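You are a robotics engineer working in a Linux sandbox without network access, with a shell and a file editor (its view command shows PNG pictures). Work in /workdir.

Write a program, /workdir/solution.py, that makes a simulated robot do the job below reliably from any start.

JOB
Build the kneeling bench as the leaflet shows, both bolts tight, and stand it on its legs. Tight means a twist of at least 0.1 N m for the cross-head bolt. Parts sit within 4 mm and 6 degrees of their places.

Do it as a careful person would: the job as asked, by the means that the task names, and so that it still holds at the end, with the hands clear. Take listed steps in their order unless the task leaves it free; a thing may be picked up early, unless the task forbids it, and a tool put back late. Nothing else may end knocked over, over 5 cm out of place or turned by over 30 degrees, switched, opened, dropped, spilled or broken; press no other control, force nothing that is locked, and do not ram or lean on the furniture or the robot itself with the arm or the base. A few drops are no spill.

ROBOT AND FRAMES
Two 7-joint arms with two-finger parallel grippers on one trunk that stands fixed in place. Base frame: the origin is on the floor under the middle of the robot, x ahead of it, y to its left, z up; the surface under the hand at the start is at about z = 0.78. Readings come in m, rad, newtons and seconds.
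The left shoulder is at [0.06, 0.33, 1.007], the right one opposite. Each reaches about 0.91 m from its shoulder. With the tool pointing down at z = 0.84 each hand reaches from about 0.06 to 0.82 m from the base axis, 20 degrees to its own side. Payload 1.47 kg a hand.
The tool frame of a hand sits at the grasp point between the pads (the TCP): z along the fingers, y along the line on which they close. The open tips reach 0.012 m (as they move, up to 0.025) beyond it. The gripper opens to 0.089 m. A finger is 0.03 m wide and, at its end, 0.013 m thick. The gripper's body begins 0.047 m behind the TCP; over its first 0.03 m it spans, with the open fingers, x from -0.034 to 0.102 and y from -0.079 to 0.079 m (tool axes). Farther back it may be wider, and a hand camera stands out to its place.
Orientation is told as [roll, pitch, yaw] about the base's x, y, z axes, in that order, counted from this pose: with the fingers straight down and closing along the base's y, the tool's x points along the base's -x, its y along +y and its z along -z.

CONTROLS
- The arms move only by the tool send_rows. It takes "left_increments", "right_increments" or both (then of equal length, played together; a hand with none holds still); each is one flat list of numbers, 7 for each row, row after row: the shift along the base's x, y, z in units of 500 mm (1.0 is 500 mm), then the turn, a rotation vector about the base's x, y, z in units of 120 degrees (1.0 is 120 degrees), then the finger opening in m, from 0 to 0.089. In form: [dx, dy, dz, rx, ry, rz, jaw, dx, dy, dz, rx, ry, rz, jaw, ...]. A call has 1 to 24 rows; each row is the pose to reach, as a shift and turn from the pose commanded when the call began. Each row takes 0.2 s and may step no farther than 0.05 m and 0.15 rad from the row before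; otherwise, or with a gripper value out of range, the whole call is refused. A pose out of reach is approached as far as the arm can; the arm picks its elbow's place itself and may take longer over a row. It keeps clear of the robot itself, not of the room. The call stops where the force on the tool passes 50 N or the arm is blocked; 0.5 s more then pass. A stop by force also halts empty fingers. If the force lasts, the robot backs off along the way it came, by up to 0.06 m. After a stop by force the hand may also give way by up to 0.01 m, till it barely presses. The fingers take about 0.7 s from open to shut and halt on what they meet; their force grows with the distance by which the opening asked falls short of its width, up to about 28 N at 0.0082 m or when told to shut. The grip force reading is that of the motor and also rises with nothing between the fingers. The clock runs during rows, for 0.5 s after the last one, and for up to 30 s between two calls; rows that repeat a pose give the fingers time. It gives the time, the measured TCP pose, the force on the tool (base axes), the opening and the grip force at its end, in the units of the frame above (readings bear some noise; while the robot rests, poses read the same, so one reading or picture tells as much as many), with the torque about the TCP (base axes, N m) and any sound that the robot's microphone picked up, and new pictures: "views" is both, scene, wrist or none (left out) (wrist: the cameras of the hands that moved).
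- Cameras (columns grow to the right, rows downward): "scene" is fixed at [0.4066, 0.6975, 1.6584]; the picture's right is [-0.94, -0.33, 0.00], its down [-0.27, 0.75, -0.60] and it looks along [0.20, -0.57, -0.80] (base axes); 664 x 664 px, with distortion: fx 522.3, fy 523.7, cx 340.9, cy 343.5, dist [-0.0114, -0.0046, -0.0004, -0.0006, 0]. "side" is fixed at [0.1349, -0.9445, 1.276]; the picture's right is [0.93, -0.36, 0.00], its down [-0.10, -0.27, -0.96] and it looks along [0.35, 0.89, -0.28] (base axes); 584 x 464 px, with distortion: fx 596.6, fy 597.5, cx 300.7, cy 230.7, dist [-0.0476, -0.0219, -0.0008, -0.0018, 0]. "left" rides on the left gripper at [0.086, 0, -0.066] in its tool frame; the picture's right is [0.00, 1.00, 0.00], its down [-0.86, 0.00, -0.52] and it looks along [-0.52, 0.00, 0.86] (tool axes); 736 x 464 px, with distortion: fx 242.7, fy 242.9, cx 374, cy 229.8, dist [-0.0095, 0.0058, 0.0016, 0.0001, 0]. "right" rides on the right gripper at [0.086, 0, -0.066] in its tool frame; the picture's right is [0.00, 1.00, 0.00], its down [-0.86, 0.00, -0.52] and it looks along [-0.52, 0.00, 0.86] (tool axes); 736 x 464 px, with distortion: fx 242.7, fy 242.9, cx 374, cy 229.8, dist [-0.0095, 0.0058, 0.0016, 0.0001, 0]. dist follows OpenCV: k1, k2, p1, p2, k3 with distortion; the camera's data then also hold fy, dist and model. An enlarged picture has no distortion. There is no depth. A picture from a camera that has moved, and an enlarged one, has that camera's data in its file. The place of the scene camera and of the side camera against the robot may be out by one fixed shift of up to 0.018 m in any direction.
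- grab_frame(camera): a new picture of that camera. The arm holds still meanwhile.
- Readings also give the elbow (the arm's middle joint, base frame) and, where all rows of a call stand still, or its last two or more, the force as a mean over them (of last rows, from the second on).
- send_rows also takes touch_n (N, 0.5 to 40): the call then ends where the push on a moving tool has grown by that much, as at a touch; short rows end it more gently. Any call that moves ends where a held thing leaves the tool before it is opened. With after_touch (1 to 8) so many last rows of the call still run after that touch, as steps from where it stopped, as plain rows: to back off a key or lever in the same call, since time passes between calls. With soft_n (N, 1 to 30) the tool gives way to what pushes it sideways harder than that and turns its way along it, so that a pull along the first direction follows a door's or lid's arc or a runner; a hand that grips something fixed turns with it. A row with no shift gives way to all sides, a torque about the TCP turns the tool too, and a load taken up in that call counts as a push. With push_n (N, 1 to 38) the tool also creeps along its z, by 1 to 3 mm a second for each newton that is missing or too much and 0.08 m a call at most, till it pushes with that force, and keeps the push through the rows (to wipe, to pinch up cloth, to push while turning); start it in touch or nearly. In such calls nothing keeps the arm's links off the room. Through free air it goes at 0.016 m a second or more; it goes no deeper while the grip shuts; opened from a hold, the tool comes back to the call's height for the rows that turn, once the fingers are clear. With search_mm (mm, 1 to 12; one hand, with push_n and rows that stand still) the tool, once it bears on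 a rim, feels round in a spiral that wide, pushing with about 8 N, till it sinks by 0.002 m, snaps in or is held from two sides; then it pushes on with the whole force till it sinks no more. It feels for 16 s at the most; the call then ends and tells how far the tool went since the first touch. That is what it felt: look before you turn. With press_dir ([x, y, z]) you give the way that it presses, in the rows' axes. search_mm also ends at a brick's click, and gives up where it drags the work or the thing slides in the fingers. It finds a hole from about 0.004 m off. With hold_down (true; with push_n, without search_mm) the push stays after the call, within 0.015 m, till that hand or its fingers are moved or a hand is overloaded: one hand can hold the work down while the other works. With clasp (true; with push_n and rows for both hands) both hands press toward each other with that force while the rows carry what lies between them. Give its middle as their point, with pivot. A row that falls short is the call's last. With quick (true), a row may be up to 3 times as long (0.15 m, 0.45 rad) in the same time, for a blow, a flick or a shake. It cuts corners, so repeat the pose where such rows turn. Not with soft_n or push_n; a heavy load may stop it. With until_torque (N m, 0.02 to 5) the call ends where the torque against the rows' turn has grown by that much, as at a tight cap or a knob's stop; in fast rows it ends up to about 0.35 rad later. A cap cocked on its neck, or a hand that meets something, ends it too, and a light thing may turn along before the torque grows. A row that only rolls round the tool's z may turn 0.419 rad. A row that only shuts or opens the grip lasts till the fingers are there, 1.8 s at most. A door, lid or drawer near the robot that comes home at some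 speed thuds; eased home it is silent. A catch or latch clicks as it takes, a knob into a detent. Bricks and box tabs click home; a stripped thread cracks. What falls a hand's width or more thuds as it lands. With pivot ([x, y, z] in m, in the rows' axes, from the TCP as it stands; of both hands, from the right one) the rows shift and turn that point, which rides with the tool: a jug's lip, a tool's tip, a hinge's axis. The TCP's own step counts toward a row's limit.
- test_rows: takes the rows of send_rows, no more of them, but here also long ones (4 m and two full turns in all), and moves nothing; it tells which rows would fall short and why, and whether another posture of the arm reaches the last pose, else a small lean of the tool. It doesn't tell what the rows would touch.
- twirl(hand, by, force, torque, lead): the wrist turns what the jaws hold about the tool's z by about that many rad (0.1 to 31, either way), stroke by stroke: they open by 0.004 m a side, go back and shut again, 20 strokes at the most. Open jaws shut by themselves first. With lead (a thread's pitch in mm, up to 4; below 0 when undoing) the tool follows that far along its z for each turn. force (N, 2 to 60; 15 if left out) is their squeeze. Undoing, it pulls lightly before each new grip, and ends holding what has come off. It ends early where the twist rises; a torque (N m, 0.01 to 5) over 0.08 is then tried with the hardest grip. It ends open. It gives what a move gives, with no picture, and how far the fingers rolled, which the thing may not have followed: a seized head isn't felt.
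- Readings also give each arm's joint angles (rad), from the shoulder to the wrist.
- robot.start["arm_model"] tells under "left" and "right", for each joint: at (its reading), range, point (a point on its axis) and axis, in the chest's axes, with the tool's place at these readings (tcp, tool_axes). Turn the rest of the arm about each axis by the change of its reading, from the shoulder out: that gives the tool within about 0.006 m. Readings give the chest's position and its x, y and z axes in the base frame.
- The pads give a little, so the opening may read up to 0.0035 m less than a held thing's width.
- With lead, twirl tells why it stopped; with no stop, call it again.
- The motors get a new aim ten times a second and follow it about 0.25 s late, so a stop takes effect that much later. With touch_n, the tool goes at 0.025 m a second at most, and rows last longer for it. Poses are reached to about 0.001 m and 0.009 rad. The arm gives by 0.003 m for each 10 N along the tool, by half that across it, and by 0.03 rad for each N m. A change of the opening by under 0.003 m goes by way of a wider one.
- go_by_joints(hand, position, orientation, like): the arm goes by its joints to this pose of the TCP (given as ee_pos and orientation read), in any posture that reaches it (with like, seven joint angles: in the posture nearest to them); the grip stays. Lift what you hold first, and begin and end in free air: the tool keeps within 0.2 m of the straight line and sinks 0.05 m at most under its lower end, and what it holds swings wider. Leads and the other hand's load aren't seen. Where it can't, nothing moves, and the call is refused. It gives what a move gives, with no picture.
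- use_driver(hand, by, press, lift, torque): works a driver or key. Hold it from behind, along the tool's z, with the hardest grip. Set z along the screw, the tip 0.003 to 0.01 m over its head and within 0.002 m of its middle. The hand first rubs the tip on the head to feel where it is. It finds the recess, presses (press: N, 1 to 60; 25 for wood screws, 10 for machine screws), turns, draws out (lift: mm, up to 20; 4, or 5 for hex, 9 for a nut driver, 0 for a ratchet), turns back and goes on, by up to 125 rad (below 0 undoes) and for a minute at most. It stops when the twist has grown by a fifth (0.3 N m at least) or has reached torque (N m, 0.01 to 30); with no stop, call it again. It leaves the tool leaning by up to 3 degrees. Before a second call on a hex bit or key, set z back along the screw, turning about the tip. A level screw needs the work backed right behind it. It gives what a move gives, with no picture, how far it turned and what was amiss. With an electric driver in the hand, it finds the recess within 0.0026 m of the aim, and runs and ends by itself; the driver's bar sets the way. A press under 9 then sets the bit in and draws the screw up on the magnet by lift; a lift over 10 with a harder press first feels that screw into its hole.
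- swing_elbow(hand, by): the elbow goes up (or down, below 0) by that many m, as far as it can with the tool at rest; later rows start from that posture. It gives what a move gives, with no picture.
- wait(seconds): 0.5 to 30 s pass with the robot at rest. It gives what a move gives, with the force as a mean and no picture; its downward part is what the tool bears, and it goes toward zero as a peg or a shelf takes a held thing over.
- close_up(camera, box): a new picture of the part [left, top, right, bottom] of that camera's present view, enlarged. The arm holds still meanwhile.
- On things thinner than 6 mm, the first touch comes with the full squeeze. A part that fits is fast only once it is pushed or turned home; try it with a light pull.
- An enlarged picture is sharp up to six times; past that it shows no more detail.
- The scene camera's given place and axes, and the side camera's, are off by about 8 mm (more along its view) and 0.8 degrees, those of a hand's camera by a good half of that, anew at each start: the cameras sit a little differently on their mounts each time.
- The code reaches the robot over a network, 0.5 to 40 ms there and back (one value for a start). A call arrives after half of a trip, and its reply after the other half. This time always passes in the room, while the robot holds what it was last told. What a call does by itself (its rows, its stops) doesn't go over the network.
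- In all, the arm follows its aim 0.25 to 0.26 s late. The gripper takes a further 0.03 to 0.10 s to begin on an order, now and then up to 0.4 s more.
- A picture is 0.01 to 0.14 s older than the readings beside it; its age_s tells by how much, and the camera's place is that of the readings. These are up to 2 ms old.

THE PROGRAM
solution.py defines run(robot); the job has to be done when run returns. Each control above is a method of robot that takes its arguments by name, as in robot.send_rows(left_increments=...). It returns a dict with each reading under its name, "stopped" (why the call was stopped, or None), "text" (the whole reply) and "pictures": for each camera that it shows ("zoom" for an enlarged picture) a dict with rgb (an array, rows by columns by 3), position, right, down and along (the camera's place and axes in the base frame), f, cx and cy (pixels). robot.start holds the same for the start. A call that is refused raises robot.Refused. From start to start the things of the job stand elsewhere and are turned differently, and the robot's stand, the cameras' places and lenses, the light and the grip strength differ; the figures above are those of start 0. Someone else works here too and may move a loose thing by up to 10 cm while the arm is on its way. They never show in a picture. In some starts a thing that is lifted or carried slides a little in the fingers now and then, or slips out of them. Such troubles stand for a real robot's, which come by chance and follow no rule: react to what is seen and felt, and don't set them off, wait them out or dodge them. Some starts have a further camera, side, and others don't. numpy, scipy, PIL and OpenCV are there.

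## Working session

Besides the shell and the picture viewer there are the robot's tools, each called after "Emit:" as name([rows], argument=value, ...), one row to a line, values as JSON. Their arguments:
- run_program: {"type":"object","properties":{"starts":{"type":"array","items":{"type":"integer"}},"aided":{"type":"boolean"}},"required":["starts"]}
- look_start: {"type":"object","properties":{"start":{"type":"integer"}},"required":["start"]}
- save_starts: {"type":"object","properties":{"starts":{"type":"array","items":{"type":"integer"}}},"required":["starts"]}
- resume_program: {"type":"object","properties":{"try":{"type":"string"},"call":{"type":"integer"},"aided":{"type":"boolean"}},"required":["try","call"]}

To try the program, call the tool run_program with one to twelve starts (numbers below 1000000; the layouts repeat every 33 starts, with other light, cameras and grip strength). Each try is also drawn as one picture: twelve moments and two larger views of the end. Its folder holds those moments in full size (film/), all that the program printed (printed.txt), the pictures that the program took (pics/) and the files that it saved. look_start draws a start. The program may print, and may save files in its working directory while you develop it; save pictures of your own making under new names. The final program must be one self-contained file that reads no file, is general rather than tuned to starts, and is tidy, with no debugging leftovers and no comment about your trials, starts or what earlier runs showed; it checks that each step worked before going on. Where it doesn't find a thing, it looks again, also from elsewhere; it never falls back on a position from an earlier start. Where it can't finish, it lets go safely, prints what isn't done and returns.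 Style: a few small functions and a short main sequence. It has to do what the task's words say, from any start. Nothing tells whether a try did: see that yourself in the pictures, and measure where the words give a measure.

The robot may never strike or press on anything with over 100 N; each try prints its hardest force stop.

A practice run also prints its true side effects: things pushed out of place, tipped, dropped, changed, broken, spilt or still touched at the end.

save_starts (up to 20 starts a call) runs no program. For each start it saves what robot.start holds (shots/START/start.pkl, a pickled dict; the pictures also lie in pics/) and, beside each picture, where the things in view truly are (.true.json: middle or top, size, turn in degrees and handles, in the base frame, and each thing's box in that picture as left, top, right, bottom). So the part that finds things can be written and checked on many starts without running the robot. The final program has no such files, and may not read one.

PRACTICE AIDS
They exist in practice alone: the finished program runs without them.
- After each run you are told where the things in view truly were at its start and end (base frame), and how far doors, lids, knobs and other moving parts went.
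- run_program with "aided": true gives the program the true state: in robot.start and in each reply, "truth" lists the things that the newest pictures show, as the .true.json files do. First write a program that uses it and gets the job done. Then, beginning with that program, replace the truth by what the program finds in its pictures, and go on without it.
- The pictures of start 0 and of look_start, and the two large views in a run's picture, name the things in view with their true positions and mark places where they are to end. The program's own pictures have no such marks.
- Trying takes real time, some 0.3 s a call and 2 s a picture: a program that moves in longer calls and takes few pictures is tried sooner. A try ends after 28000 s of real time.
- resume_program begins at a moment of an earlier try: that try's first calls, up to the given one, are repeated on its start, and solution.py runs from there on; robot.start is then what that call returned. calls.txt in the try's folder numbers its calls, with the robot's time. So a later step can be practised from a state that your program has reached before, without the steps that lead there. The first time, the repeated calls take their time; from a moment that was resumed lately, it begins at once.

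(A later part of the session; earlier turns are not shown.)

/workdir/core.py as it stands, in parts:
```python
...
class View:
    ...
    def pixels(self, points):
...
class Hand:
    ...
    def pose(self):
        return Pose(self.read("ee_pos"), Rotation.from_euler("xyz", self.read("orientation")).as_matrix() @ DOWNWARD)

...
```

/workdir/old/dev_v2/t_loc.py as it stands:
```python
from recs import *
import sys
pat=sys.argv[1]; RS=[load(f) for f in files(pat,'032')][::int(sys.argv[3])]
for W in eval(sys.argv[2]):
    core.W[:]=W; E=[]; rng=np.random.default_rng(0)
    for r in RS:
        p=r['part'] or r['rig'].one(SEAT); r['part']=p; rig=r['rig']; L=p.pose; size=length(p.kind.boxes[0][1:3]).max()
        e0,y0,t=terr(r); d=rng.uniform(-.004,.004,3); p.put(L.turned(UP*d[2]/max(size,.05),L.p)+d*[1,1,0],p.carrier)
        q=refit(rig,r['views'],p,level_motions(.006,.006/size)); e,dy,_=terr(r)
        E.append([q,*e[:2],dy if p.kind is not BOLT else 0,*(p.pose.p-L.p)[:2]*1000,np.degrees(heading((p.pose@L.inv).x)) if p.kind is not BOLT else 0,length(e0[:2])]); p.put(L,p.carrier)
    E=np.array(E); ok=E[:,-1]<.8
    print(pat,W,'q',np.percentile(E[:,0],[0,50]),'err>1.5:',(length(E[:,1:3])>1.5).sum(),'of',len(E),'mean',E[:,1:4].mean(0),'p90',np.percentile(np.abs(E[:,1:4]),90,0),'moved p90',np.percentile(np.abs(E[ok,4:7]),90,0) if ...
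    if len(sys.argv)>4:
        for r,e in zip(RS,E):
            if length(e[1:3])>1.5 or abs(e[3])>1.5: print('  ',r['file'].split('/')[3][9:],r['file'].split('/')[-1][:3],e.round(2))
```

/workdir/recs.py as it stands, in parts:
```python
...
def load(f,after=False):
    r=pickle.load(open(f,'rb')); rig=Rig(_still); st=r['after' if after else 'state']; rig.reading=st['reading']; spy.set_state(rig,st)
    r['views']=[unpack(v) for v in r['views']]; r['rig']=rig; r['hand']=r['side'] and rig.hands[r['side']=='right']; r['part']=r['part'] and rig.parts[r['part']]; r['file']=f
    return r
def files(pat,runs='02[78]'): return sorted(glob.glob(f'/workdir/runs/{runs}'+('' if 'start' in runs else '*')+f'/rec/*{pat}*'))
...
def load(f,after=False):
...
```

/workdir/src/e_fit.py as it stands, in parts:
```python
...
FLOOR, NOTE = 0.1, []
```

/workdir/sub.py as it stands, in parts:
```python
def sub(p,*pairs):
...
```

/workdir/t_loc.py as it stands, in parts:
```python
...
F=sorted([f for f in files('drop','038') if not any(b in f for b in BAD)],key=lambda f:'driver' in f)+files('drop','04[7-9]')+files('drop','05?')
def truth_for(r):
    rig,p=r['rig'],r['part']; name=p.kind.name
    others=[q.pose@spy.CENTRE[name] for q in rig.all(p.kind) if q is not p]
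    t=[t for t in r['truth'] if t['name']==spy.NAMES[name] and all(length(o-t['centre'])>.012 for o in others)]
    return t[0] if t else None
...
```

```bash
cd /workdir && cat solution.py && cat hooks.py | head -120 && cat watch.py && cat spy.py
```

```text
import sys; sys.path.insert(0,'/workdir')
import hooks
hooks.use_quick_start()
from spy import run
import watch,spy,core,builtins,glob,os,re,random
from spy import *
START=int(re.search(r'start(\d+)',os.getcwd()).group(1)) if '/runs/' in os.getcwd() else 0
def quick_start(rig):
    f=[f for f in sorted(glob.glob(f'/workdir/runs/*_start{START}/rec/*survey*')) if os.getcwd() not in f][-1]
    for hand in rig.hands: hand.move(hand.drawn_in(hand.pose.at_height(max(hand.pose.p[2], 1.1))))
    set_state(rig,pickle.load(open(f,'rb'))['after'])
    for h in rig.hands:
        h.jaw=OPEN
        for k in range(3): h.look()
def use_quick_start():
    if not [f for f in glob.glob(f'/workdir/runs/*_start{START}/rec/*survey*') if os.getcwd() not in f]: return
    def get_ready(rig):
        if rig.driver_home is None: quick_start(rig)
    core.STEPS=(('finding',get_ready),)+core.STEPS[1:]
def drop(hand,poses):
    """opens the fingers during the last rows"""
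    hand.follow(poses[:-2]); hand.jaw=hand.wide; hand.follow(poses[-2:]); hand.rig.call('wait',seconds=1.); hand.jaw=0; hand.follow([hand.pose])
def measure_twist(rig):
    hd=rig.one(HAND_DRIVER); bolts=rig.all(BOLT)
    plan=choose(rig,hd,[pinch(UP*.135,0,l,.027,.05) for l in (0,)],.075,*[upright_ways(b,flat(b.pose.p),.03) for b in bolts[:1]])
    if plan.hand is None: bolts=bolts[::-1]; plan=choose(rig,hd,[pinch(UP*.135,0,0,.027,.05)],.075,*[upright_ways(b,flat(b.pose.p),.03) for b in bolts[:1]])
    h=plan.hand; h.jaw=.05; hd.put(plan.ways[0][0]); travel(h,hd.pose@plan.grip.pose+UP*.075); h.look()
    T=lambda n:[t for t in spy.SPY.truth if t['name']==n]
    hd.put(Pose(at_height(T('cross screwdriver')[0]['centre'],DRIVER_TIP),hd.pose.R)); home=hd.pose
    close_on(h,hd,plan.grip); h.shift(UP*.085)
    for b in bolts:
        goal=flat(b.pose.p+UP*.03,heading(plan.ways[1][0].x))
        if strain(h,[goal@hd.local.inv],.05,h.obstacles(hd))==np.inf: continue
        travel(h,goal@hd.local.inv); h.look()
        tb=true_of(b); td=T('cross screwdriver')[0]
        h.settle(h.pose+(at_height(np.subtract(tb['centre'],td['centre']),0)-UP*.022)); h.shift(-UP*.02,.02,touch_n=3); out=[]; y0=tb['yaw']; a0=tool_yaw(h.pose)
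        m0=None
        for k in range(22):
            h.follow([h.pose.turned(-UP*.03*(j+1),h.pose.p) for j in range(4)],push_n=18); r=rig.reading; h.look(); m=r[h.side+'_moment'][2]; d=(y0-true_of(b)['yaw'])%360
            log('tw',np.degrees(wrap(a0-tool_yaw(h.pose))).round(),d,r[h.side+'_moment'],h.pose.p[2]); out.append(f"{d:.0f}/{m:.2f}")
            if 12<d<180: break
        builtins.print('twist bolt deg/Nm',*out[-5:])
        h.shift(UP*.035,.04)
    raise watch.Abort()
    travel(h,(home+UP*.08)@hd.local.inv); h.settle((home+UP*.07)@hd.local.inv); h.move(home@hd.local.inv,.025,touch_n=4); let_go(h,home,None,UP*.075)
def with_twist():
    S=list(core.STEPS); done=[]
    def step(rig):
        if not done:
            done.append(1)
            try: measure_twist(rig)
            except (AttributeError,TypeError,IndexError) as e: builtins.print('twist hook',repr(e))
    S.insert(5,('twist',step)); core.STEPS=tuple(S)
def collect(rig):
    rnd=random.Random(START); seat=rig.seat
    def one(part,grips,rise,lift,places):
        ways=[w for p in places for w in upright_ways(part,seat.pose@p,.04)]
        plan=choose(rig,part,grips,rise,ways)
        if plan.hand is None: return log('no plan',part.kind.name)
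        h=plan.hand; part.put(plan.ways[0][0]); h.jaw=plan.grip.jaw; travel(h,part.pose@plan.grip.pose+UP*rise); h.look()
        t=true_of(part); part.put(part.pose+at_height(t['centre']-part.pose@CENTRE[part.kind.name],0))
        close_on(h,part,plan.grip); h.shift(UP*lift,.05)
        poses=route(h,plan.ways[1][0]@part.local.inv); drop(h,poses[:max(3,round(len(poses)*rnd.uniform(.25,1)))])
        core.back_away(h); area=flat(part.middle,heading(rig.front.x)); views=[]; TT=[]
        for s in ((.08,0),(-.08,0),(0,.08),(0,-.08)):
            views+=look_down(rig,area@[*s,0]); TT+=spy.SPY.truth
        TT+=rig.robot.grab_frame(camera='scene')['truth']; TT=watch.newest(TT)
        record('drop',rig,h,part,views,None,TT)
        others=[p.pose@CENTRE[p.kind.name] for p in rig.all(part.kind) if p is not part]
        t=[t for t in TT if t['name']==NAMES[part.kind.name] and all(length(o-t['centre'])>.012 for o in others)]
        if not t: builtins.print(part.kind.name,'gone'); rig.parts[:]=[p for p in rig.parts if not p.goes_with(part)]; return
        t=t[0]; builtins.print(part.kind.name,'from',(seat.pose.inv@part.middle).round(2),'to',(seat.pose.inv@t['centre']).round(3),t['tilt'])
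        R=turn(UP*np.radians(t['yaw']))@turn((X if part.kind is LEG else Y)*np.radians(t['tilt']))
        if part.kind is LEG and t['tilt']>30: part.kind=LEG._replace(boxes=[box(.11,.11,.02)]); part.put(flat(t['centre']))
        elif part.kind is DRIVER: pass
        else: part.put(Pose(t['centre']-R@CENTRE[part.kind.name],R))
        part.lost=False
    if START%2:
        keep=core.moves
        def moves(*a): yield next(keep(*a))
        core.moves=moves; set_legs(rig)
    jobs=[(b,BOLT_GRIPS,.05,.03,[Pose(i+UP*.078)]) for b,i in zip(rig.all(BOLT),INSERTS)]
    legs=[(l,LEG_GRIPS,.075,.031,[Pose(s+UP*.042) for s in SLOTS[::1-2*k] if all(length(s-o.local.p)>.03 for o in rig.fitted(LEG))][:1]) for k,l in enumerate(rig.all(LEG)) if not l.fitted]
    bar=[(rig.one(BAR),bar_grips((0,-.04,-.08,-.11,-.135),(0,np.pi),(0,.2,-.2)),.06,.025,[flat([0,.035,.034],1.)])]
    drv=[(rig.one(DRIVER),DRIVER_GRIPS,.075,.085,[Pose(i+UP*.068) for i in INSERTS])]
    for j in jobs+(bar+legs if START%3 else legs+bar)+drv:
        try: one(*j)
        except (Trouble,TypeError) as e:
            builtins.print('skip',j[0].kind.name,str(e)[:60])
            for h in rig.hands: core.back_away(h,keep=False)
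    raise watch.Abort()
def with_collect():
    core.STEPS=(core.STEPS[0],('collect',collect))
def with_ladder():
    old=core.lean_on; n=[0]
    def lean(h):
        n[0]+=1; rig=h.rig; b=min(rig.all(BOLT),key=lambda b:length(b.pose.p-h.held.pose.p))
        def yaw():
            h.look(); return (true_of(b) or {'yaw':np.nan})['yaw']
        s=old(h); y0=yaw(); out=[]
        ladder={0:(11,13,13,15,15,18,18,22),1:(16,16,16,20,20,25)}[(n[0]+START)%2]
        for p in ladder:
            r=rig.call('send_rows',**h.rows([h.pose]*5),push_n=p,press_dir=list(-UP))
            out.append(f"{p}:{wrap(np.radians(y0-yaw()))*57.3:.0f}/{r[h.side+'_moment'][2]:.2f}"+('!'+re.sub(r'\D','',r['stopped'][30:75]) if r['stopped'] else ''))
        builtins.print('ladder',*out)
        return s
    core.lean_on=lean
def with_seating():
    old=core.lean_on
    def lean(h):
        rig=h.rig; R=rig.robot
        def tp():
            T=R.grab_frame(camera=h.side)['truth']; b=min([t for t in T if 'bolt' in t['name']],key=lambda t:length(np.subtract(t['centre'][:2],h.pose.p[:2])))
            return b['yaw'],[t.get('now') for t in T if 'shaft' in t['name']]
        def row(tag): y,s=tp(); log('EXP',tag,f'z {h.pose.p[2]:.4f} yaw {np.degrees(tool_yaw(h.pose)):.0f} F',h.read('force').round(1),'M',h.read('moment'),y,s,str(rig.reading["stopped"])[30:60]); return y
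        row('start'); s=old(h); y0=row('run')
        h.shift(UP*.005,.03); h.shift(-UP*.01,.01,touch_n=2); row('touch'); m=[]
        for k in range(12):
            rig.call('send_rows',**h.rows([h.pose.turned(-UP*.045*(j+1),h.held.pose.p) for j in range(4)]),push_n=3.5,press_dir=list(-UP),until_torque=.12); y1=row(k); m.append(h.read('moment')[2])
            if rig.reading['stopped'] or m[-1]>.09: break
        for p in (14,):
            rig.call('send_rows',**h.rows([h.pose]*5),push_n=p,press_dir=list(-UP)); y2=row(p)
        builtins.print('seat',len(m),max(m),y0,y1,y2)
        h.shift(UP*.006,.03)
"""logging-only wrappers round the perception"""
import spy,core,builtins
from spy import *
STACK=[]
old_look=Hand.look
def look(self,*a,**k):
    v=old_look(self,*a,**k)
    for s in STACK: s['views'].append(v); s['truth']=list(spy.SPY.truth)+s['truth']
    return v
Hand.look=look
old_fit=core.fit
def fit_(*a,**k):
    m,q,n=old_fit(*a,**k)
    if STACK: STACK[-1]['q'].append(round(float(q),2))
    return m,q,n
core.fit=fit_
def newest(T):
    out=[]
    for t in T:
        if not any(o['name']==t['name'] and length(np.subtract(o['centre'],t['centre']))<.02 for o in out): out.append(t)
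    return out
def watch(name,tag,get,limit=2.5):
    f=getattr(core,name)
    def g(*a,**k):
        hand=a[0] if isinstance(a[0],Hand) else None; rig=hand.rig if hand else a[0]
        s=dict(views=[v for x in a if isinstance(x,list) for v in x],truth=list(spy.SPY.truth) if any(isinstance(x,list) for x in a) else [],q=[]); b=state(rig); STACK.append(s)
        was={p:p.pose for p in rig.parts}; parts=get(*a) if name not in('survey','find_seat') else None
        try: return f(*a,**k)
        finally:
            STACK.pop(); T=newest(s['truth']); parts=get(*a) if parts is None else parts
            record(tag,rig,hand,parts[0] if parts and name!='survey' else None,s['views'],b,T)
            for p in parts:
                d=miss(p,T); mv=length(p.pose@CENTRE[p.kind.name]-was[p]@CENTRE[p.kind.name])*1000 if p in was else 0
                line=f"{tag} {p.kind.name} moved {mv:.1f} {err(p,T)} q {s['q'][:2]} max {max(s['q'],default=0)}"
                log(f'#{spy.SPY.k}',line,'fitted' if p.fitted else '')
                if d is not None and length(d)>limit: print(f'#{spy.SPY.k}',line[:95])
    setattr(core,name,g)
watch('find_seat','findseat',lambda rig:rig.all(SEAT))
watch('survey','survey',lambda rig:[p for p in rig.parts if p.kind.name in NAMES],3)
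watch('sight','sight',lambda h,p:[p])
watch('sight_held','held',lambda h:[h.held] if h.held else [],5)
watch('sight_seat','seat',lambda h,*a:[h.rig.seat])
watch('inspect','inspect',lambda h,k=None:h.rig.fitted(k)+[h.rig.seat],3)
watch('seat_stays','stays',lambda h,*a:[h.rig.seat])
watch('sight_tip','bit',lambda h,t:[h.held],6)
watch('locate','locate',lambda rig,p,*a:[p],0)
trace('lower_leg','close_on','let_go','insert','drive','feel_tip','screw','draw_tight','roll_bench','relay','recover','back_away','put_driver_back')

TROUBLES=[0]; T0=time.time(); LIMIT=[5,3000]
class Abort(Exception): pass
def print_(*a):
    builtins.print(*[str(x)[:130] for x in a]); log('PRINT',*a); TROUBLES[0]+=1
    if sys.exc_info()[1]:
        log([f.name for f in traceback.extract_tb(sys.exc_info()[2]) if f.name!='g'])
        if TROUBLES[0]>=LIMIT[0] or time.time()-T0>LIMIT[1]: raise Abort()
core.print=print_
old_raise=Hand.raise_elbow
def raise_elbow(h):
    n,e,p=spy.SPY.n,h.read('elbow'),h.pose; old_raise(h)
    if spy.SPY.n>n: log('  elbow',h.side,e,h.read('elbow'),'tool moved',length(h.pose.p-p.p).round(4),h.rig.reading['stopped'])
Hand.raise_elbow=raise_elbow

old_turn=core.turn_driver
def turn_(h,b,angle,*a,**k):
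    r=old_turn(h,b,angle,*a,**k); d=h.held
    log('STROKE',round(angle,2),r,'miss',((d.pose.p-b.pose.p)*1000)[:2].round(1),'over bar',round((d.pose.p[2]-.828)*1000,1),'aim',b.pose.p,'tip',(d.local.p*1000).round(1),'lean',round(float(np.arccos(min(1,-h.pose.z[2]))),3),'F',h.read('force'),'M',h.read('moment'))
    return r
core.turn_driver=turn_
old_screw=core.screw
def screw_(h,b,*a):
    log('SCREW from',err(b),err(h.held)); r=old_screw(h,b,*a); h.look(); log('SCREW',r,err(b),err(h.held)); t=true_of(b); builtins.print('screw',r,t and t['centre'][2],end='; ')
    return r
core.screw=screw_
"""development wrapper: logs calls, keeps the truth, records what the perception saw"""
import os,sys,pickle,time,copy,traceback
import numpy as np, cv2
import core
from core import *
np.set_printoptions(precision=4,suppress=True,linewidth=220)
LOG=open('log.txt','w') if '/runs/' in os.getcwd() else sys.stdout
NAMES={'seat':'bench seat','leg':'bench leg','locking bar':'locking bar','bolt':'cross-head bolt','electric driver':'electric cross screwdriver','driver':'cross screwdriver'}
CENTRE={'seat':[0,0,-.01],'leg':[0,0,.087],'locking bar':[0,0,0],'bolt':[0,0,-.0195],'electric driver':[0,0,.153],'driver':[0,0,.095]}
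class Spy:
    def __init__(s,robot):
        s._r=robot; s.start=robot.start; s.truth=robot.start.get('truth',[]); s.all=list(s.truth); s.n=0; s.t=0; s.Refused=robot.Refused; s.views=[]; s.k=0
    def __getattr__(s,name):
        f=getattr(s._r,name)
        def call(**kw):
            r=f(**kw); s.n+=1; s.t=r.get('time_s',s.t)
            if r.get('pictures'): s.truth=r.get('truth',[]); s.all+=s.truth
            if name=='send_rows':
                h='left' if 'left_increments' in kw else 'right'
                ex=[l[:150] for l in r['text'].split('\n') if not l.startswith(('left_','right_','chest','time_s','left joints','right joints','stops so far','truth','hardest press'))]
                ex=[l.replace("the force on the tool changed by as much as was asked",'touch')[:60] if 'as much as was' in l else l for l in ex]
                if ex or 'touch_n' in kw:
                    log('    ',h[0],{k:v for k,v in kw.items() if 'incr' not in k and k!='press_dir'},r[h+'_ee_pos'],'F',r.get(h+'_mean force',r[h+'_force']),'M',r[h+'_moment'],'jaw',r[h+'_opening'],*ex)
            if name=='test_rows' and 'every row' not in r['text']: log('     test',r['text'][:170].replace('\n',' '))
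            return r
        return call
SPY=None
def log(*a): print(f'{SPY.n:3d} {SPY.t:5.1f}' if SPY else '',*a,file=LOG,flush=True)
def true_of(part,truth=None):
    c=part.pose@CENTRE[part.kind.name]
    T=[t for t in (SPY.truth if truth is None else truth) if t['name']==NAMES[part.kind.name]]
    return min(T,key=lambda t:length(np.array(t['centre'])-c),default=None)
def miss(part,truth=None):
    t=true_of(part,truth); return None if t is None else (part.pose@CENTRE[part.kind.name]-t['centre'])*1000
def err(part,truth=None):
    t=true_of(part,truth)
    return 'unseen' if t is None else f"err {np.round(miss(part,truth),1)} yaw {np.degrees(heading(part.pose.x)):.1f}/{t['yaw']} tilt {np.degrees(np.arccos(min(1,part.pose.z[2]))):.1f}/{t['tilt']}"
def state(rig):
    idx=lambda c: None if c is None else c.side if isinstance(c,Hand) else rig.parts.index(c)
    P=lambda q: q and (q.p,q.R)
    return dict(parts=[(p.kind.name,p.local.p,p.local.R,idx(p.carrier)) for p in rig.parts],lost=[p.lost for p in rig.parts],
                reading={k:v for k,v in rig.reading.items() if k not in('pictures','truth','text','arm_model')},tight=[idx(p) for p in rig.tight],
                hands={h.side:(h.fix.copy(),h.jaw) for h in rig.hands},wide=[h.wide for h in rig.hands],front=P(rig.front),home=P(rig.driver_home))
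def pack(v):
    d=dict(v.__dict__); d={k:d[k] for k in('rgb','mounted','f','centre','dist','size','camera','in_front')}
    d['rgb']=cv2.imencode('.png',d['rgb'],[cv2.IMWRITE_PNG_COMPRESSION,1])[1]
    for k in('mounted','camera'): d[k]=(d[k].p,d[k].R)
    return d
def record(kind,rig,hand,part,views,before=None,truth=None,**extra):
    os.makedirs('rec',exist_ok=True); SPY.k+=1
    pickle.dump(dict(kind=kind,side=hand and hand.side,part=part and rig.parts.index(part),views=[pack(v) for v in views],state=before or state(rig),after=state(rig),truth=SPY.truth if truth is None else truth,call=SPY.n,**extra),
                open(f"rec/{SPY.k:03d}_{kind}_{part.kind.name.split()[-1] if part else ''}.pkl",'wb'))
def trace(*names):
    for name in names:
        def wrap_(f,name=name):
            def g(*a,**k):
                try: return f(*a,**k)
                finally: log(name,*[x.side if isinstance(x,Hand) else x.kind.name for x in a if isinstance(x,(Hand,Part))],*[f'{x.pose.p} lean {np.arccos(min(1,-x.pose.z[2])):.2f} roll {x.roll(x.pose):.1f} q7 {x.read("joint angles")[6]:.1f} jaw {x.opening}' for x in a[:1] if isinstance(x,Hand)])
            return g
        setattr(core,name,wrap_(getattr(core,name)))
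def run(robot):
    global SPY
    SPY=Spy(robot); t=time.time()
    try: core.run(SPY); log('END')
    except Exception as e:
        log('FAIL',traceback.format_exc()[-1500:]); print('FAIL',repr(e),[f.name for f in traceback.extract_tb(e.__traceback__)][2:])
    print(f'sim {SPY.t:.0f} real {time.time()-t:.0f}')
KINDS={k.name:k for k in vars(core).values() if isinstance(k,Kind)}
KINDS['hand driver']=DRIVER; KINDS['bit']=SHAFT
def set_state(rig,st):
    rig.parts=[Part(KINDS[n],Pose(p,R)) for n,p,R,c in st['parts']]
    for part,(n,p,R,c) in zip(rig.parts,st['parts']):
        part.carrier=None if c is None else rig.hands[c=='right'] if isinstance(c,str) else rig.parts[c]
    for h in rig.hands: h.fix,h.jaw=st['hands'][h.side]
    for h,w in zip(rig.hands,st.get('wide',())): h.wide=w
    for p,l in zip(rig.parts,st.get('lost',())): p.lost=l
    rig.tight=[rig.parts[i] for i in st.get('tight',())]
    if st.get('front'): rig.front=Pose(*st['front'])
    if st.get('home'): rig.driver_home=Pose(*st['home'])
    if any(n=='bit' for n,*_ in st['parts']):
        d=rig.one(DRIVER); rig.one(SHAFT).put(d.pose,d); rig.driver_home=d.pose
def resume(robot,rec,which='after'):
    global SPY
    import glob
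    start=dict(robot.start)
    if 'left_ee_pos' not in start: start=dict(robot.wait(seconds=.5))
    start['pictures']={c:robot.grab_frame(camera=c)['pictures'][c] for c in('left','right')}
    SPY=Spy(robot); SPY.start=start; rig=Rig(SPY)
    set_state(rig,pickle.load(open(glob.glob('/workdir/runs/'+rec+'*')[0],'rb'))[which])
    return rig
```

```bash
cd /workdir && cat t_loc.py recs.py sub.py build.sh && cat fake.py && cat t_survey.py
```

```text
from recs import *
import sys,time
BAD=('038_start3/rec/010','038_start33/rec/009','038_start6/rec/004','038_start68/rec/004','038_start68/rec/005','038_start71/rec/009')
F=sorted([f for f in files('drop','038') if not any(b in f for b in BAD)],key=lambda f:'driver' in f)+files('drop','04[7-9]')+files('drop','05?')
def truth_for(r):
    rig,p=r['rig'],r['part']; name=p.kind.name
    others=[q.pose@spy.CENTRE[name] for q in rig.all(p.kind) if q is not p]
    t=[t for t in r['truth'] if t['name']==spy.NAMES[name] and all(length(o-t['centre'])>.012 for o in others)]
    return t[0] if t else None
def test(f):
    r=load(f); rig=r['rig']; p=r['part']; t=truth_for(r); V=list(r['views']); used=[0]
    if t is None: return None
    if p.carrier in rig.hands: p.put(p.pose)
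    def ld(rig,point):
        used[0]+=1; return V[2*used[0]-2:2*used[0]]
    core.look_down=ld; t0=time.time(); core.NOTE=[]; core.FLOOR=float(__import__("os").environ.get("FL",core.FLOOR))
    try: core.locate(rig,p); res=''
    except Trouble as e: res='NOT SEEN'
    e=(p.pose@spy.CENTRE[p.kind.name]-t['centre'])*1000; per=360 if p.kind in (LEG,BOLT,DRIVER) else 180
    tilt=np.degrees(np.arccos(np.clip(p.pose.z[2],-1,1)))
    ok=length(e)<4 and abs(tilt-t['tilt'])<(10 if p.kind is BOLT else 3) and not res
    print('ok ' if ok else 'BAD',F.index(f),f[18:].replace('/rec','').replace('_drop','')[:-4],e.round(0),f"tilt {tilt:.0f}/{t['tilt']} yaw {np.degrees(heading(p.pose.x)):.0f}/{t['yaw']} z {t['centre'][2]} looks {used[0]} {time.time()-t0:.0f}s",res,*core.NOTE,flush=True)
    return r
if __name__=='__main__':
    a=sys.argv[1]
    for f in (F[int(a[1:])::2] if a[0]=='h' else [F[int(k)] for k in sys.argv[1:]]): test(f)
"""offline access to recorded views"""
import glob,pickle,cv2,numpy as np,core
from core import *
import spy
def unpack(d):
    v=View.__new__(View); v.__dict__.update(d); v.rgb=cv2.imdecode(d['rgb'],1); v.mounted=Pose(*d['mounted']); v.camera=Pose(*d['camera']); return v
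class Still:
    def __init__(s): s.start=pickle.load(open('/workdir/shots/0/start.pkl','rb'))
_still=Still()
def load(f,after=False):
    r=pickle.load(open(f,'rb')); rig=Rig(_still); st=r['after' if after else 'state']; rig.reading=st['reading']; spy.set_state(rig,st)
    r['views']=[unpack(v) for v in r['views']]; r['rig']=rig; r['hand']=r['side'] and rig.hands[r['side']=='right']; r['part']=r['part'] and rig.parts[r['part']]; r['file']=f
    return r
def files(pat,runs='02[78]'): return sorted(glob.glob(f'/workdir/runs/{runs}'+('' if 'start' in runs else '*')+f'/rec/*{pat}*'))
_load=load
def load(f,after=False):
    r=_load(f,after); h=r['hand']
    for v in r['views']:
        v.rig=r['rig']
        if not hasattr(v,'in_front'):
            if h is not None and r['kind']!='cal': v.in_front=h.boxes(h.pose,h.opening)
            else:
                P=v.mounted@r['rig'].hands[0].mount.inv; v.in_front=placed(gripper_boxes(OPEN),P)
    return r
def draw(view,parts,motion=Pose(),col=(0,255,255),im=None,up=1):
    if im is None: im=cv2.resize(view.rgb[...,::-1],None,fx=up,fy=up,interpolation=cv2.INTER_CUBIC)
    for part in parts:
        o=[p.boxes for p in view.rig.parts[1:] if p not in parts]+[np.zeros((0,4,3))]
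        P,_=silhouette(view,part,motion,np.concatenate(o))
        for q in view.pixels(P): cv2.circle(im,tuple(np.round((q+.5)*up-.5).astype(int)),1,col,-1)
    return im
def terr(r,pose=None):
    part=r['part']; pose=pose or part.pose; c=pose@spy.CENTRE[part.kind.name]
    T=[t for t in r['truth'] if t['name']==spy.NAMES[part.kind.name]]
    t=min(T,key=lambda t:length(np.array(t['centre'])-c)); per=180/max(1,part.kind.turns/2)
    return (c-t['centre'])*1000,(np.degrees(heading(pose.x))-t['yaw']+per/2)%per-per/2,t
np.set_printoptions(precision=2,suppress=True,linewidth=200)
def sub(p,*pairs):
    p='/workdir/src/'+[f for f in __import__('os').listdir('/workdir/src') if f.startswith(p)][0]
    s=open(p).read()
    for a,b in zip(pairs[::2],pairs[1::2]):
        if isinstance(a,tuple):
            i=s.index(a[0]); j=s.index(a[1],i) if a[1] else len(s); s=s[:i]+b+s[j:]
        else:
            assert s.count(a)==1,(p,a,s.count(a)); s=s.replace(a,b)
    open(p,'w').write(s)
#!/bin/bash
cat /workdir/src/*.py > /workdir/core.py
"""kinematic dry run of the planner on saved layouts"""
import sys,pickle,time,traceback
import numpy as np, core
from core import *
from lay import things
from scipy.spatial.transform import Rotation as Ro
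def from_truth(t):
    n=t['name']; c=np.array(t['centre']); y=np.radians(t.get('yaw',0))
    if n=='bench seat':
        y=y if np.sin(y)>0 else y+np.pi
        return Part(SEAT,flat(at_height(c,SEAT_TOP),y))
    if n=='bench leg': return Part(LEG,flat(at_height(c,LEG_FOOT),y+np.pi))
    if n=='locking bar': return Part(BAR,flat(at_height(c,TABLE+.009),y))
    if n=='cross-head bolt': return Part(BOLT,flat(at_height(c,TABLE+.039),0))
    if n=='electric cross screwdriver': return Part(POWER_DRIVER,flat(at_height(c,DRIVER_TIP),y))
    if n=='cross screwdriver': return Part(DRIVER,flat(at_height(c,DRIVER_TIP),y))
    if n=='tool block': return Part(TOOL_BLOCK,flat(at_height(c,TABLE),y))
    if n=='leg holder': return Part(HOLDER,flat(at_height(c,TABLE),y))
def complete(parts):
    k=lambda K:[p for p in parts if p.kind is K]
    seat=k(SEAT)[0].pose
    if not k(POWER_DRIVER): parts+= [Part(POWER_DRIVER,(seat@flat([.36,0,0])).at_height(DRIVER_TIP)),Part(DRIVER,(seat@flat([.36,-.083,0])).at_height(DRIVER_TIP))]
    if not k(TOOL_BLOCK):
        a,b=k(POWER_DRIVER)[0].pose.p,k(DRIVER)[0].pose.p; parts.append(Part(TOOL_BLOCK,flat(at_height((a+b)/2,TABLE),heading(b-a))))
    if not k(HOLDER):
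        a,b=sorted(k(LEG),key=lambda l:-(l.pose.p@seat.x)); d=unit(b.pose.p-a.pose.p); parts.append(Part(HOLDER,flat(at_height(a.pose.p+.06*d,TABLE),heading(d))))
    return parts
class Fake:
    def __init__(s,n):
        s.start=pickle.load(open(f'shots/{n}/start.pkl','rb')); s.r=dict(s.start); s.t=0; s.calls=0; s.trace=[]
    def send_rows(s,touch_n=None,until_torque=None,push_n=None,press_dir=None,**kw):
        for h in s.rig.hands:
            inc=kw.get(h.side+'_increments')
            if inc is None: continue
            inc=np.reshape(inc,(-1,7)); assert len(inc)<=24
            P=h.pose; prev=P
            for r in inc:
                Q=Pose(P.p+r[:3]*.5,turn(r[3:6]*np.radians(120))@P.R)
                assert length(Q.p-prev.p)<=.05 and length(turn_vector(Q.R@prev.R.T))<=(.419 if length(Q.p-prev.p)<.002 and length(Q.z-prev.z)<.03 else .15),('step',length(Q.p-prev.p)); prev=Q
                assert h.spare_reach(Q)>-.003,('reach',h.side,Q.p)
                s.trace.append((h.side,Q))
            s.r=dict(s.r); s.r[h.side+'_ee_pos']=list(Q.p); s.r[h.side+'_orientation']=list(Ro.from_matrix(Q.R@DOWNWARD).as_euler('xyz'))
            s.r[h.side+'_opening']=r[6] if r[6]>0 else s.width
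            q=list(s.r[h.side+'_joint angles']); q[6]=h.sign*h.roll(Q); s.r[h.side+'_joint angles']=q
            s.t+=len(inc)*.2+.5; s.calls+=1
        s.r['stopped']=None; s.r['text']=''
        return s.r
    def test_rows(s,**kw): return {'text':'every row is in reach'}
def surveyed(n):
    import glob,spy
    for f in sorted(glob.glob(f'/workdir/runs/*_start{n}/rec/*survey*'))[::-1]:
        P=[Part(spy.KINDS[k],Pose(p,R)) for k,p,R,c in pickle.load(open(f,'rb'))['after']['parts'][1:] if k not in('bit','shaft')]
        if len(P)==11: return P
def dry(n,parts=None,verbose=True,prepare=None):
    f=Fake(n); rig=Rig(f); f.rig=rig; out=[]
    rig.parts+=parts or surveyed(n) or complete([p for p in map(from_truth,{(t['name'],tuple(np.round(t['centre'],2))):t for t in things(n)}.values()) if p])
    d=rig.one(DRIVER); rig.parts.append(Part(SHAFT,d.pose)); rig.one(SHAFT).put(d.pose,d); rig.driver_home=d.pose
    for name in 'sight sight_held sight_seat'.split(): setattr(core,name,lambda *a:None)
    core.Hand.look=lambda *a:None
    core.Hand.raise_elbow=lambda s:None; core.refit=lambda *a,**k:1.; core.seat_stays=lambda h:True; core.find_in_bench=lambda *a:True; core.agreed=lambda v,f,near,l:near
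    def sight_tip(hand,target):
        tool=hand.pose
        for side in (-.038,.038,0): hand.move(hand.drawn_in(tool+(side*tool.y-.012*at_height(tool.x,0)),.002))
    core.sight_tip=sight_tip; core.feel_tip=lambda h,b:0
    def screw(hand,bolt,yaw):
        G=flat(bolt.pose.p,yaw)@hand.held.local.inv; hand.follow(glide(hand.pose,G,.2,hand.spin_to(G))); turn_driver(hand,bolt,np.pi,1,8); hand.held.put(hand.held.pose.at_height(.829),hand); return True
    core.screw=screw
    def close_on(hand,part,grip):
        f.width=grip.width; P=part.pose@grip.pose
        out.append(f"{part.kind.name[:3]}:{hand.side[0]} ln{np.arccos(min(1,-P.z[2])):.2f} r{hand.roll(P):.1f} s{hand.spare_reach(P)*1000:.0f}")
        old(hand,part,grip)
    old=dry.close_on; core.close_on=close_on
    t=time.time(); rig.front=rig.one(SEAT).pose
    try:
        for h in rig.hands: h.move(h.drawn_in(h.pose.at_height(max(h.pose.p[2],1.1))))
        if prepare: prepare(rig)
        for name,step in STEPS[1:]: step(rig)
        finish(rig)
        res='ok'
    except Exception as e:
        res='FAIL '+repr(e)+(traceback.format_exc()[-600:] if not isinstance(e,Trouble) else str([f.name for f in traceback.extract_tb(e.__traceback__)][1:]))
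    if verbose: print(n,res,f't={f.t:.0f} calls={f.calls} cpu={time.time()-t:.0f}',' | '.join(out) if verbose>1 or res!='ok' else '',flush=True)
    return res
dry.close_on=core.close_on
if __name__=='__main__':
    for n in map(int,sys.argv[1:]): dry(n)
from recs import *
import sys,time
old=core.refit; LOGS=[]
for f in files('survey',sys.argv[1])[int(sys.argv[2])::2]:
    r=load(f); rig=r['rig']; rig.parts=rig.parts[:2]; views=r['views'][:10]; out=[]; t0=time.time()
    N=dict(spy.NAMES,**{'mat':'rolled green yoga mat','hand driver':'cross screwdriver'}); C=dict(spy.CENTRE,**{'mat':[0,0,.06],'hand driver':[0,0,.095]})
    for kind, height in ((MAT, TABLE), (DRIVER, DRIVER_TIP), (HAND_DRIVER, DRIVER_TIP), (LEG, LEG_FOOT), (LEG, LEG_FOOT),
                         (BAR, TABLE + 0.009), (BOLT, TABLE + 0.039), (BOLT, TABLE + 0.039)):
        part=Part(kind,flat(UP*height)); ok=search(rig,views,part,[part.pose],rig.front@Pose([.1,-.2,0]),(.45,.32)); rig.parts.append(part)
        c=part.pose@C[kind.name]; T=[t for t in r['truth'] if t['name']==N[kind.name]]
        if T:
            t=min(T,key=lambda t:length(t['centre']-c)); per=360/kind.turns; dy=(np.degrees(heading(part.pose.x))+180-t.get('yaw',0)+per/2)%per-per/2
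            out.append('%s %.0f/%.0f q%.2f%s'%(kind.name[:3],1000*length(t['centre']-c),dy if kind.turns<9 and kind is not MAT else 0,core.LAST[0][1],'' if ok else '!')+(' [%.3f %.3f]'%(core.LAST[0][0],core.LAST[1][0]) if kind is BOLT else ''))
    print(f.split('/')[3][9:],' | '.join(out),'%.0fs'%(time.time()-t0),flush=True)
```

```bash
cd /workdir && ./build.sh && export OMP_NUM_THREADS=1 && cat > t_x.py <<'E'
from t_loc import *
for k in range(16,len(F)):
    r=load(F[k]); t=truth_for(r); p=r['part']
    print(k,F[k][14:],'carrier',p.carrier and getattr(p.carrier,'side',None),'est',p.middle.round(3),'true',t and (t['centre'],t['yaw'],t['tilt']),'jaw',[round(h.opening,4) for h in r['rig'].hands], [q.kind.name for q in r['rig'].parts])
print(files('locate','0[34]*'))
E
python t_x.py
```

```text
16 038_start3/rec/011_drop_driver.pkl carrier None est [0.46 0.14 1.09] true ([0.33, 0.142, 0.821], 80.0, 90) jaw [0.0663, 0.0887] ['table', 'seat', 'mat', 'electric driver', 'driver', 'leg', 'leg', 'locking bar', 'bolt', 'bolt', 'leg holder', 'tool block', 'shaft']
17 038_start33/rec/010_drop_driver.pkl carrier None est [0.63 0.29 1.09] true ([0.561, 0.134, 0.803], -171.0, 90) jaw [0.0661, 0.089] ['table', 'seat', 'mat', 'electric driver', 'driver', 'leg', 'leg', 'locking bar', 'bolt', 'bolt', 'leg holder', 'tool block', 'shaft']
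18 038_start40/rec/004_drop_driver.pkl carrier None est [0.45 0.19 1.03] true None jaw [0.0658, 0.024] ['table', 'seat', 'mat', 'electric driver', 'driver', 'leg', 'leg', 'locking bar', 'bolt', 'bolt', 'leg holder', 'tool block', 'shaft']
19 038_start6/rec/005_drop_driver.pkl carrier left est [0.41 0.34 1.17] true ([0.337, 0.43, 1.126], 0.0, 5) jaw [0.0421, 0.0238] ['table', 'seat', 'mat', 'electric driver', 'driver', 'leg', 'leg', 'locking bar', 'bolt', 'bolt', 'leg holder', 'tool block', 'shaft']
20 038_start68/rec/006_drop_driver.pkl carrier None est [0.34 0.21 1.03] true ([0.291, 0.037, 0.824], -169.0, 90) jaw [0.0652, 0.018] ['table', 'seat', 'mat', 'electric driver', 'driver', 'leg', 'leg', 'locking bar', 'bolt', 'bolt', 'leg holder', 'tool block', 'shaft']
21 038_start71/rec/010_drop_driver.pkl carrier None est [0.37 0.14 1.09] true ([0.313, 0.023, 0.821], -1.0, 90) jaw [0.0659, 0.0891] ['table', 'seat', 'mat', 'electric driver', 'driver', 'leg', 'leg', 'locking bar', 'bolt', 'bolt', 'leg holder', 'tool block', 'shaft']
['/workdir/runs/034_start19/rec/003_locate_leg.pkl', '/workdir/runs/034_start19/rec/019_locate_seat.pkl', '/workdir/runs/034_start19/rec/021_locate_seat.pkl', '/workdir/runs/034_start19/rec/022_locate_seat.pkl', '/workdir/runs/034_start19/rec/023_locate_seat.pkl', '/workdir/runs/034_start19/rec/024_locate_seat.pkl', '/workdir/runs/034_start19/rec/025_locate_seat.pkl', '/workdir/runs/034_start19/rec/026_locate_seat.pkl', '/workdir/runs/034_start19/rec/027_locate_seat.pkl', '/workdir/runs/034_start3/rec/015_locate_leg.pkl', '/workdir/runs/034_start3/rec/017_locate_leg.pkl', '/workdir/runs/034_start3/rec/018_locate_leg.pkl', '/workdir/runs/034_start3/rec/019_locate_leg.pkl', '/workdir/runs/034_start3/rec/020_locate_leg.pkl', '/workdir/runs/034_start3/rec/021_locate_leg.pkl',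 '/workdir/runs/034_start3/rec/022_locate_leg.pkl', '/workdir/runs/034_start3/rec/023_locate_leg.pkl', '/workdir/runs/034_start3/rec/041_locate_bar.pkl', '/workdir/runs/034_start3/rec/042_locate_bar.pkl', '/workdir/runs/034_start6/rec/022_locate_bar.pkl', '/workdir/runs/034_start6/rec/023_locate_bar.pkl', '/workdir/runs/034_start6/rec/024_locate_bar.pkl', '/workdir/runs/034_start6/rec/025_locate_bar.pkl', '/workdir/runs/034_start6/rec/026_locate_bar.pkl', '/workdir/runs/034_start6/rec/027_locate_bar.pkl', '/workdir/runs/034_start6/rec/028_locate_bar.pkl', '/workdir/runs/034_start6/rec/029_locate_bar.pkl', '/workdir/runs/034_start6/rec/039_locate_bar.pkl', '/workdir/runs/035_start19/rec/022_locate_seat.pkl', '/workdir/runs/035_start19/rec/025_locate_bar.pkl', '/workdir/runs/035_start19/rec/027_locate_bar.pkl', '/workdir/runs/035_start19/rec/028_locate_bar.pkl', '/workdir/runs/035_start19/rec/029_locate_bar.pkl', '/workdir/runs/035_start34/rec/017_locate_bar.pkl', '/workdir/runs/035_start38/rec/018_locate_bar.pkl', '/workdir/runs/035_start38/rec/045_locate_driver.pkl', '/workdir/runs/035_start40/rec/028_locate_bar.pkl', '/workdir/runs/035_start40/rec/029_locate_bar.pkl', '/workdir/runs/035_start40/rec/030_locate_bar.pkl', '/workdir/runs/037_start68/rec/017_locate_bar.pkl', '/workdir/runs/037_start68/rec/046_locate_bolt.pkl', '/workdir/runs/037_start71/rec/063_locate_seat.pkl', '/workdir/runs/037_start71/rec/064_locate_seat.pkl', '/workdir/runs/037_start71/rec/065_locate_seat.pkl', '/workdir/runs/037_start83/rec/042_locate_bolt.pkl', '/workdir/runs/047_start106/rec/020_locate_bar.pkl', '/workdir/runs/047_start106/rec/042_locate_bolt.pkl', '/workdir/runs/047_start108/rec/015_locate_bar.pkl', '/workdir/runs/047_start108/rec/070_locate_driver.pkl']
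```

```bash
cd /workdir && export OMP_NUM_THREADS=1 && cat > t_x.py <<'E'
from t_loc import *
ims=[]
for k in (16,17,20,21):
    r=load(F[k]); t=truth_for(r); print(t)
    v=r['views'][1]; im=v.rgb[...,::-1].copy(); q=v.pixels(np.array(t['centre'])); cv2.circle(im,tuple(q.astype(int)),3,(0,0,255),-1); ims.append(cv2.resize(im,(736,464)))
cv2.imwrite('pics/m.png',np.vstack([np.hstack(ims[:2]),np.hstack(ims[2:])]))
r=load('/workdir/runs/047_start108/rec/070_locate_driver.pkl',True); print(r['part'].pose.p,r['part'].pose.z,[t for t in r['truth'] if t['name']=='cross screwdriver'])
E
python t_x.py
```

```text
{'name': 'electric cross screwdriver', 'centre': [0.33, 0.142, 0.821], 'size': [0.042, 0.042, 0.134], 'yaw': 80.0, 'tilt': 90, 'foot_top_z': [0.8, 0.842]}
{'name': 'electric cross screwdriver', 'centre': [0.561, 0.134, 0.803], 'size': [0.042, 0.042, 0.134], 'yaw': -171.0, 'tilt': 90, 'foot_top_z': [0.78, 0.825]}
{'name': 'electric cross screwdriver', 'centre': [0.291, 0.037, 0.824], 'size': [0.042, 0.042, 0.134], 'yaw': -169.0, 'tilt': 90, 'foot_top_z': [0.8, 0.848]}
{'name': 'electric cross screwdriver', 'centre': [0.313, 0.023, 0.821], 'size': [0.042, 0.042, 0.134], 'yaw': -1.0, 'tilt': 90, 'foot_top_z': [0.8, 0.842]}
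[0.5  0.02 0.79] [0.19 0.98 0.04] [{'name': 'cross screwdriver', 'centre': [0.527, 0.118, 0.792], 'size': [0.032, 0.028, 0.19], 'yaw': -8.0, 'tilt': 88, 'foot_top_z': [0.774, 0.809]}]
```

View /workdir/pics/m.png

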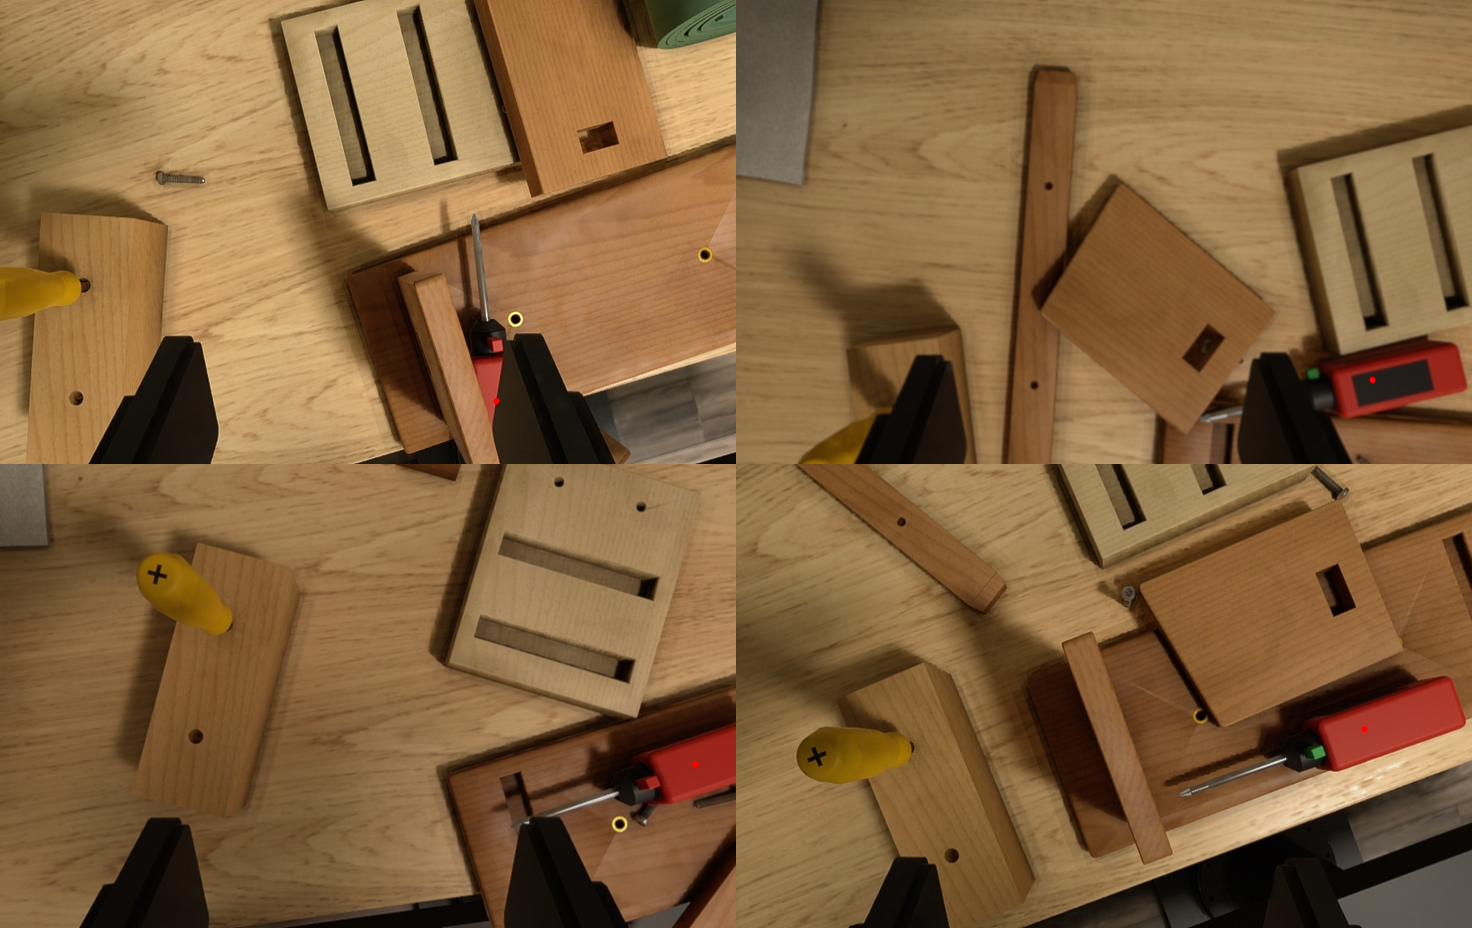

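```bash
cd /workdir && export OMP_NUM_THREADS=1 && python - <<'E'
from sub import sub
sub('e',"40, FLOOR)","40, 0.1)","    NOTE.append(round(match, 2))\n","","FLOOR, NOTE = 0.1, []\n","")
E
tail -c 200 src/e_fit.py | cat -A | tail -3; ./build.sh; sed -i "s/^F=.*/F=[f for f in files('drop','038') if not any(b in f for b in BAD) and 'driver' not in f]+files('locate','047')+files('locate','037')+files('locate','035_start38')+files('locate','04[89]')+files('locate','05?')/; s/; core.NOTE=\[\]; core.FLOOR=.*//; s/,\*core.NOTE//" t_loc.py && python - <<'E'
import t_loc
for k,f in enumerate(t_loc.F): print(k,f[14:],end='; ')
E
(python t_loc.py 16 17 18 19 20 21 > /tmp/a.txt 2>&1 &  python t_loc.py 22 23 24 25 > /tmp/b.txt 2>&1; wait; cat /tmp/a.txt /tmp/b.txt)
```

```text
    if match < SURE - 0.02:$
        part.put(before)$
    return match >= SURE - 0.02$
0 038_start3/rec/007_drop_bolt.pkl; 1 038_start3/rec/008_drop_bolt.pkl; 2 038_start3/rec/009_drop_leg.pkl; 3 038_start33/rec/007_drop_bolt.pkl; 4 038_start33/rec/008_drop_bolt.pkl; 5 038_start40/rec/001_drop_bolt.pkl; 6 038_start40/rec/002_drop_bolt.pkl; 7 038_start40/rec/003_drop_leg.pkl; 8 038_start6/rec/001_drop_bolt.pkl; 9 038_start6/rec/002_drop_bolt.pkl; 10 038_start6/rec/003_drop_leg.pkl; 11 038_start68/rec/001_drop_bolt.pkl; 12 038_start68/rec/002_drop_bolt.pkl; 13 038_start68/rec/003_drop_bar.pkl; 14 038_start71/rec/007_drop_bolt.pkl; 15 038_start71/rec/008_drop_bar.pkl; 16 047_start106/rec/020_locate_bar.pkl; 17 047_start106/rec/042_locate_bolt.pkl; 18 047_start108/rec/015_locate_bar.pkl; 19 047_start108/rec/070_locate_driver.pkl; 20 037_start68/rec/017_locate_bar.pkl; 21 037_start68/rec/046_locate_bolt.pkl; 22 037_start71/rec/063_locate_seat.pkl; 23 037_start71/rec/064_locate_seat.pkl; 24 037_start71/rec/065_locate_seat.pkl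; 25 037_start83/rec/042_locate_bolt.pkl; 26 035_start38/rec/018_locate_bar.pkl; 27 035_start38/rec/045_locate_driver.pkl; ok  16 start106/020_locate_bar [0. 0. 0.] tilt 0/0 yaw 0/0.0 z 0.809 looks 2 13s 
ok  17 start106/042_locate_bolt [1. 0. 1.] tilt 0/0 yaw -18/165.0 z 0.799 looks 2 9s 
ok  18 start108/015_locate_bar [ 1. -0.  0.] tilt 0/0 yaw -51/129.0 z 0.789 looks 2 12s 
BAD 19 start108/070_locate_driver [-4. -1.  3.] tilt 88/88 yaw 80/-8.0 z 0.792 looks 2 12s 
ok  20 start68/017_locate_bar [0. 1. 0.] tilt 0/0 yaw -1/-1.0 z 0.789 looks 2 11s 
ok  21 start68/046_locate_bolt [0. 0. 0.] tilt 0/0 yaw 89/-18.0 z 0.818 looks 2 0s 
ok  22 start71/063_locate_seat [-1.  0. -1.] tilt 11/12 yaw 87/-93.0 z 0.807 looks 2 50s 
ok  23 start71/064_locate_seat [-1. -0. -1.] tilt 11/12 yaw 87/-93.0 z 0.807 looks 2 46s 
ok  24 start71/065_locate_seat [-1.  0. -0.] tilt 12/12 yaw 87/-93.0 z 0.807 looks 2 47s 
ok  25 start83/042_locate_bolt [0. 0. 0.] tilt 0/0 yaw 92/-70.0 z 0.818 looks 2 0s 
```

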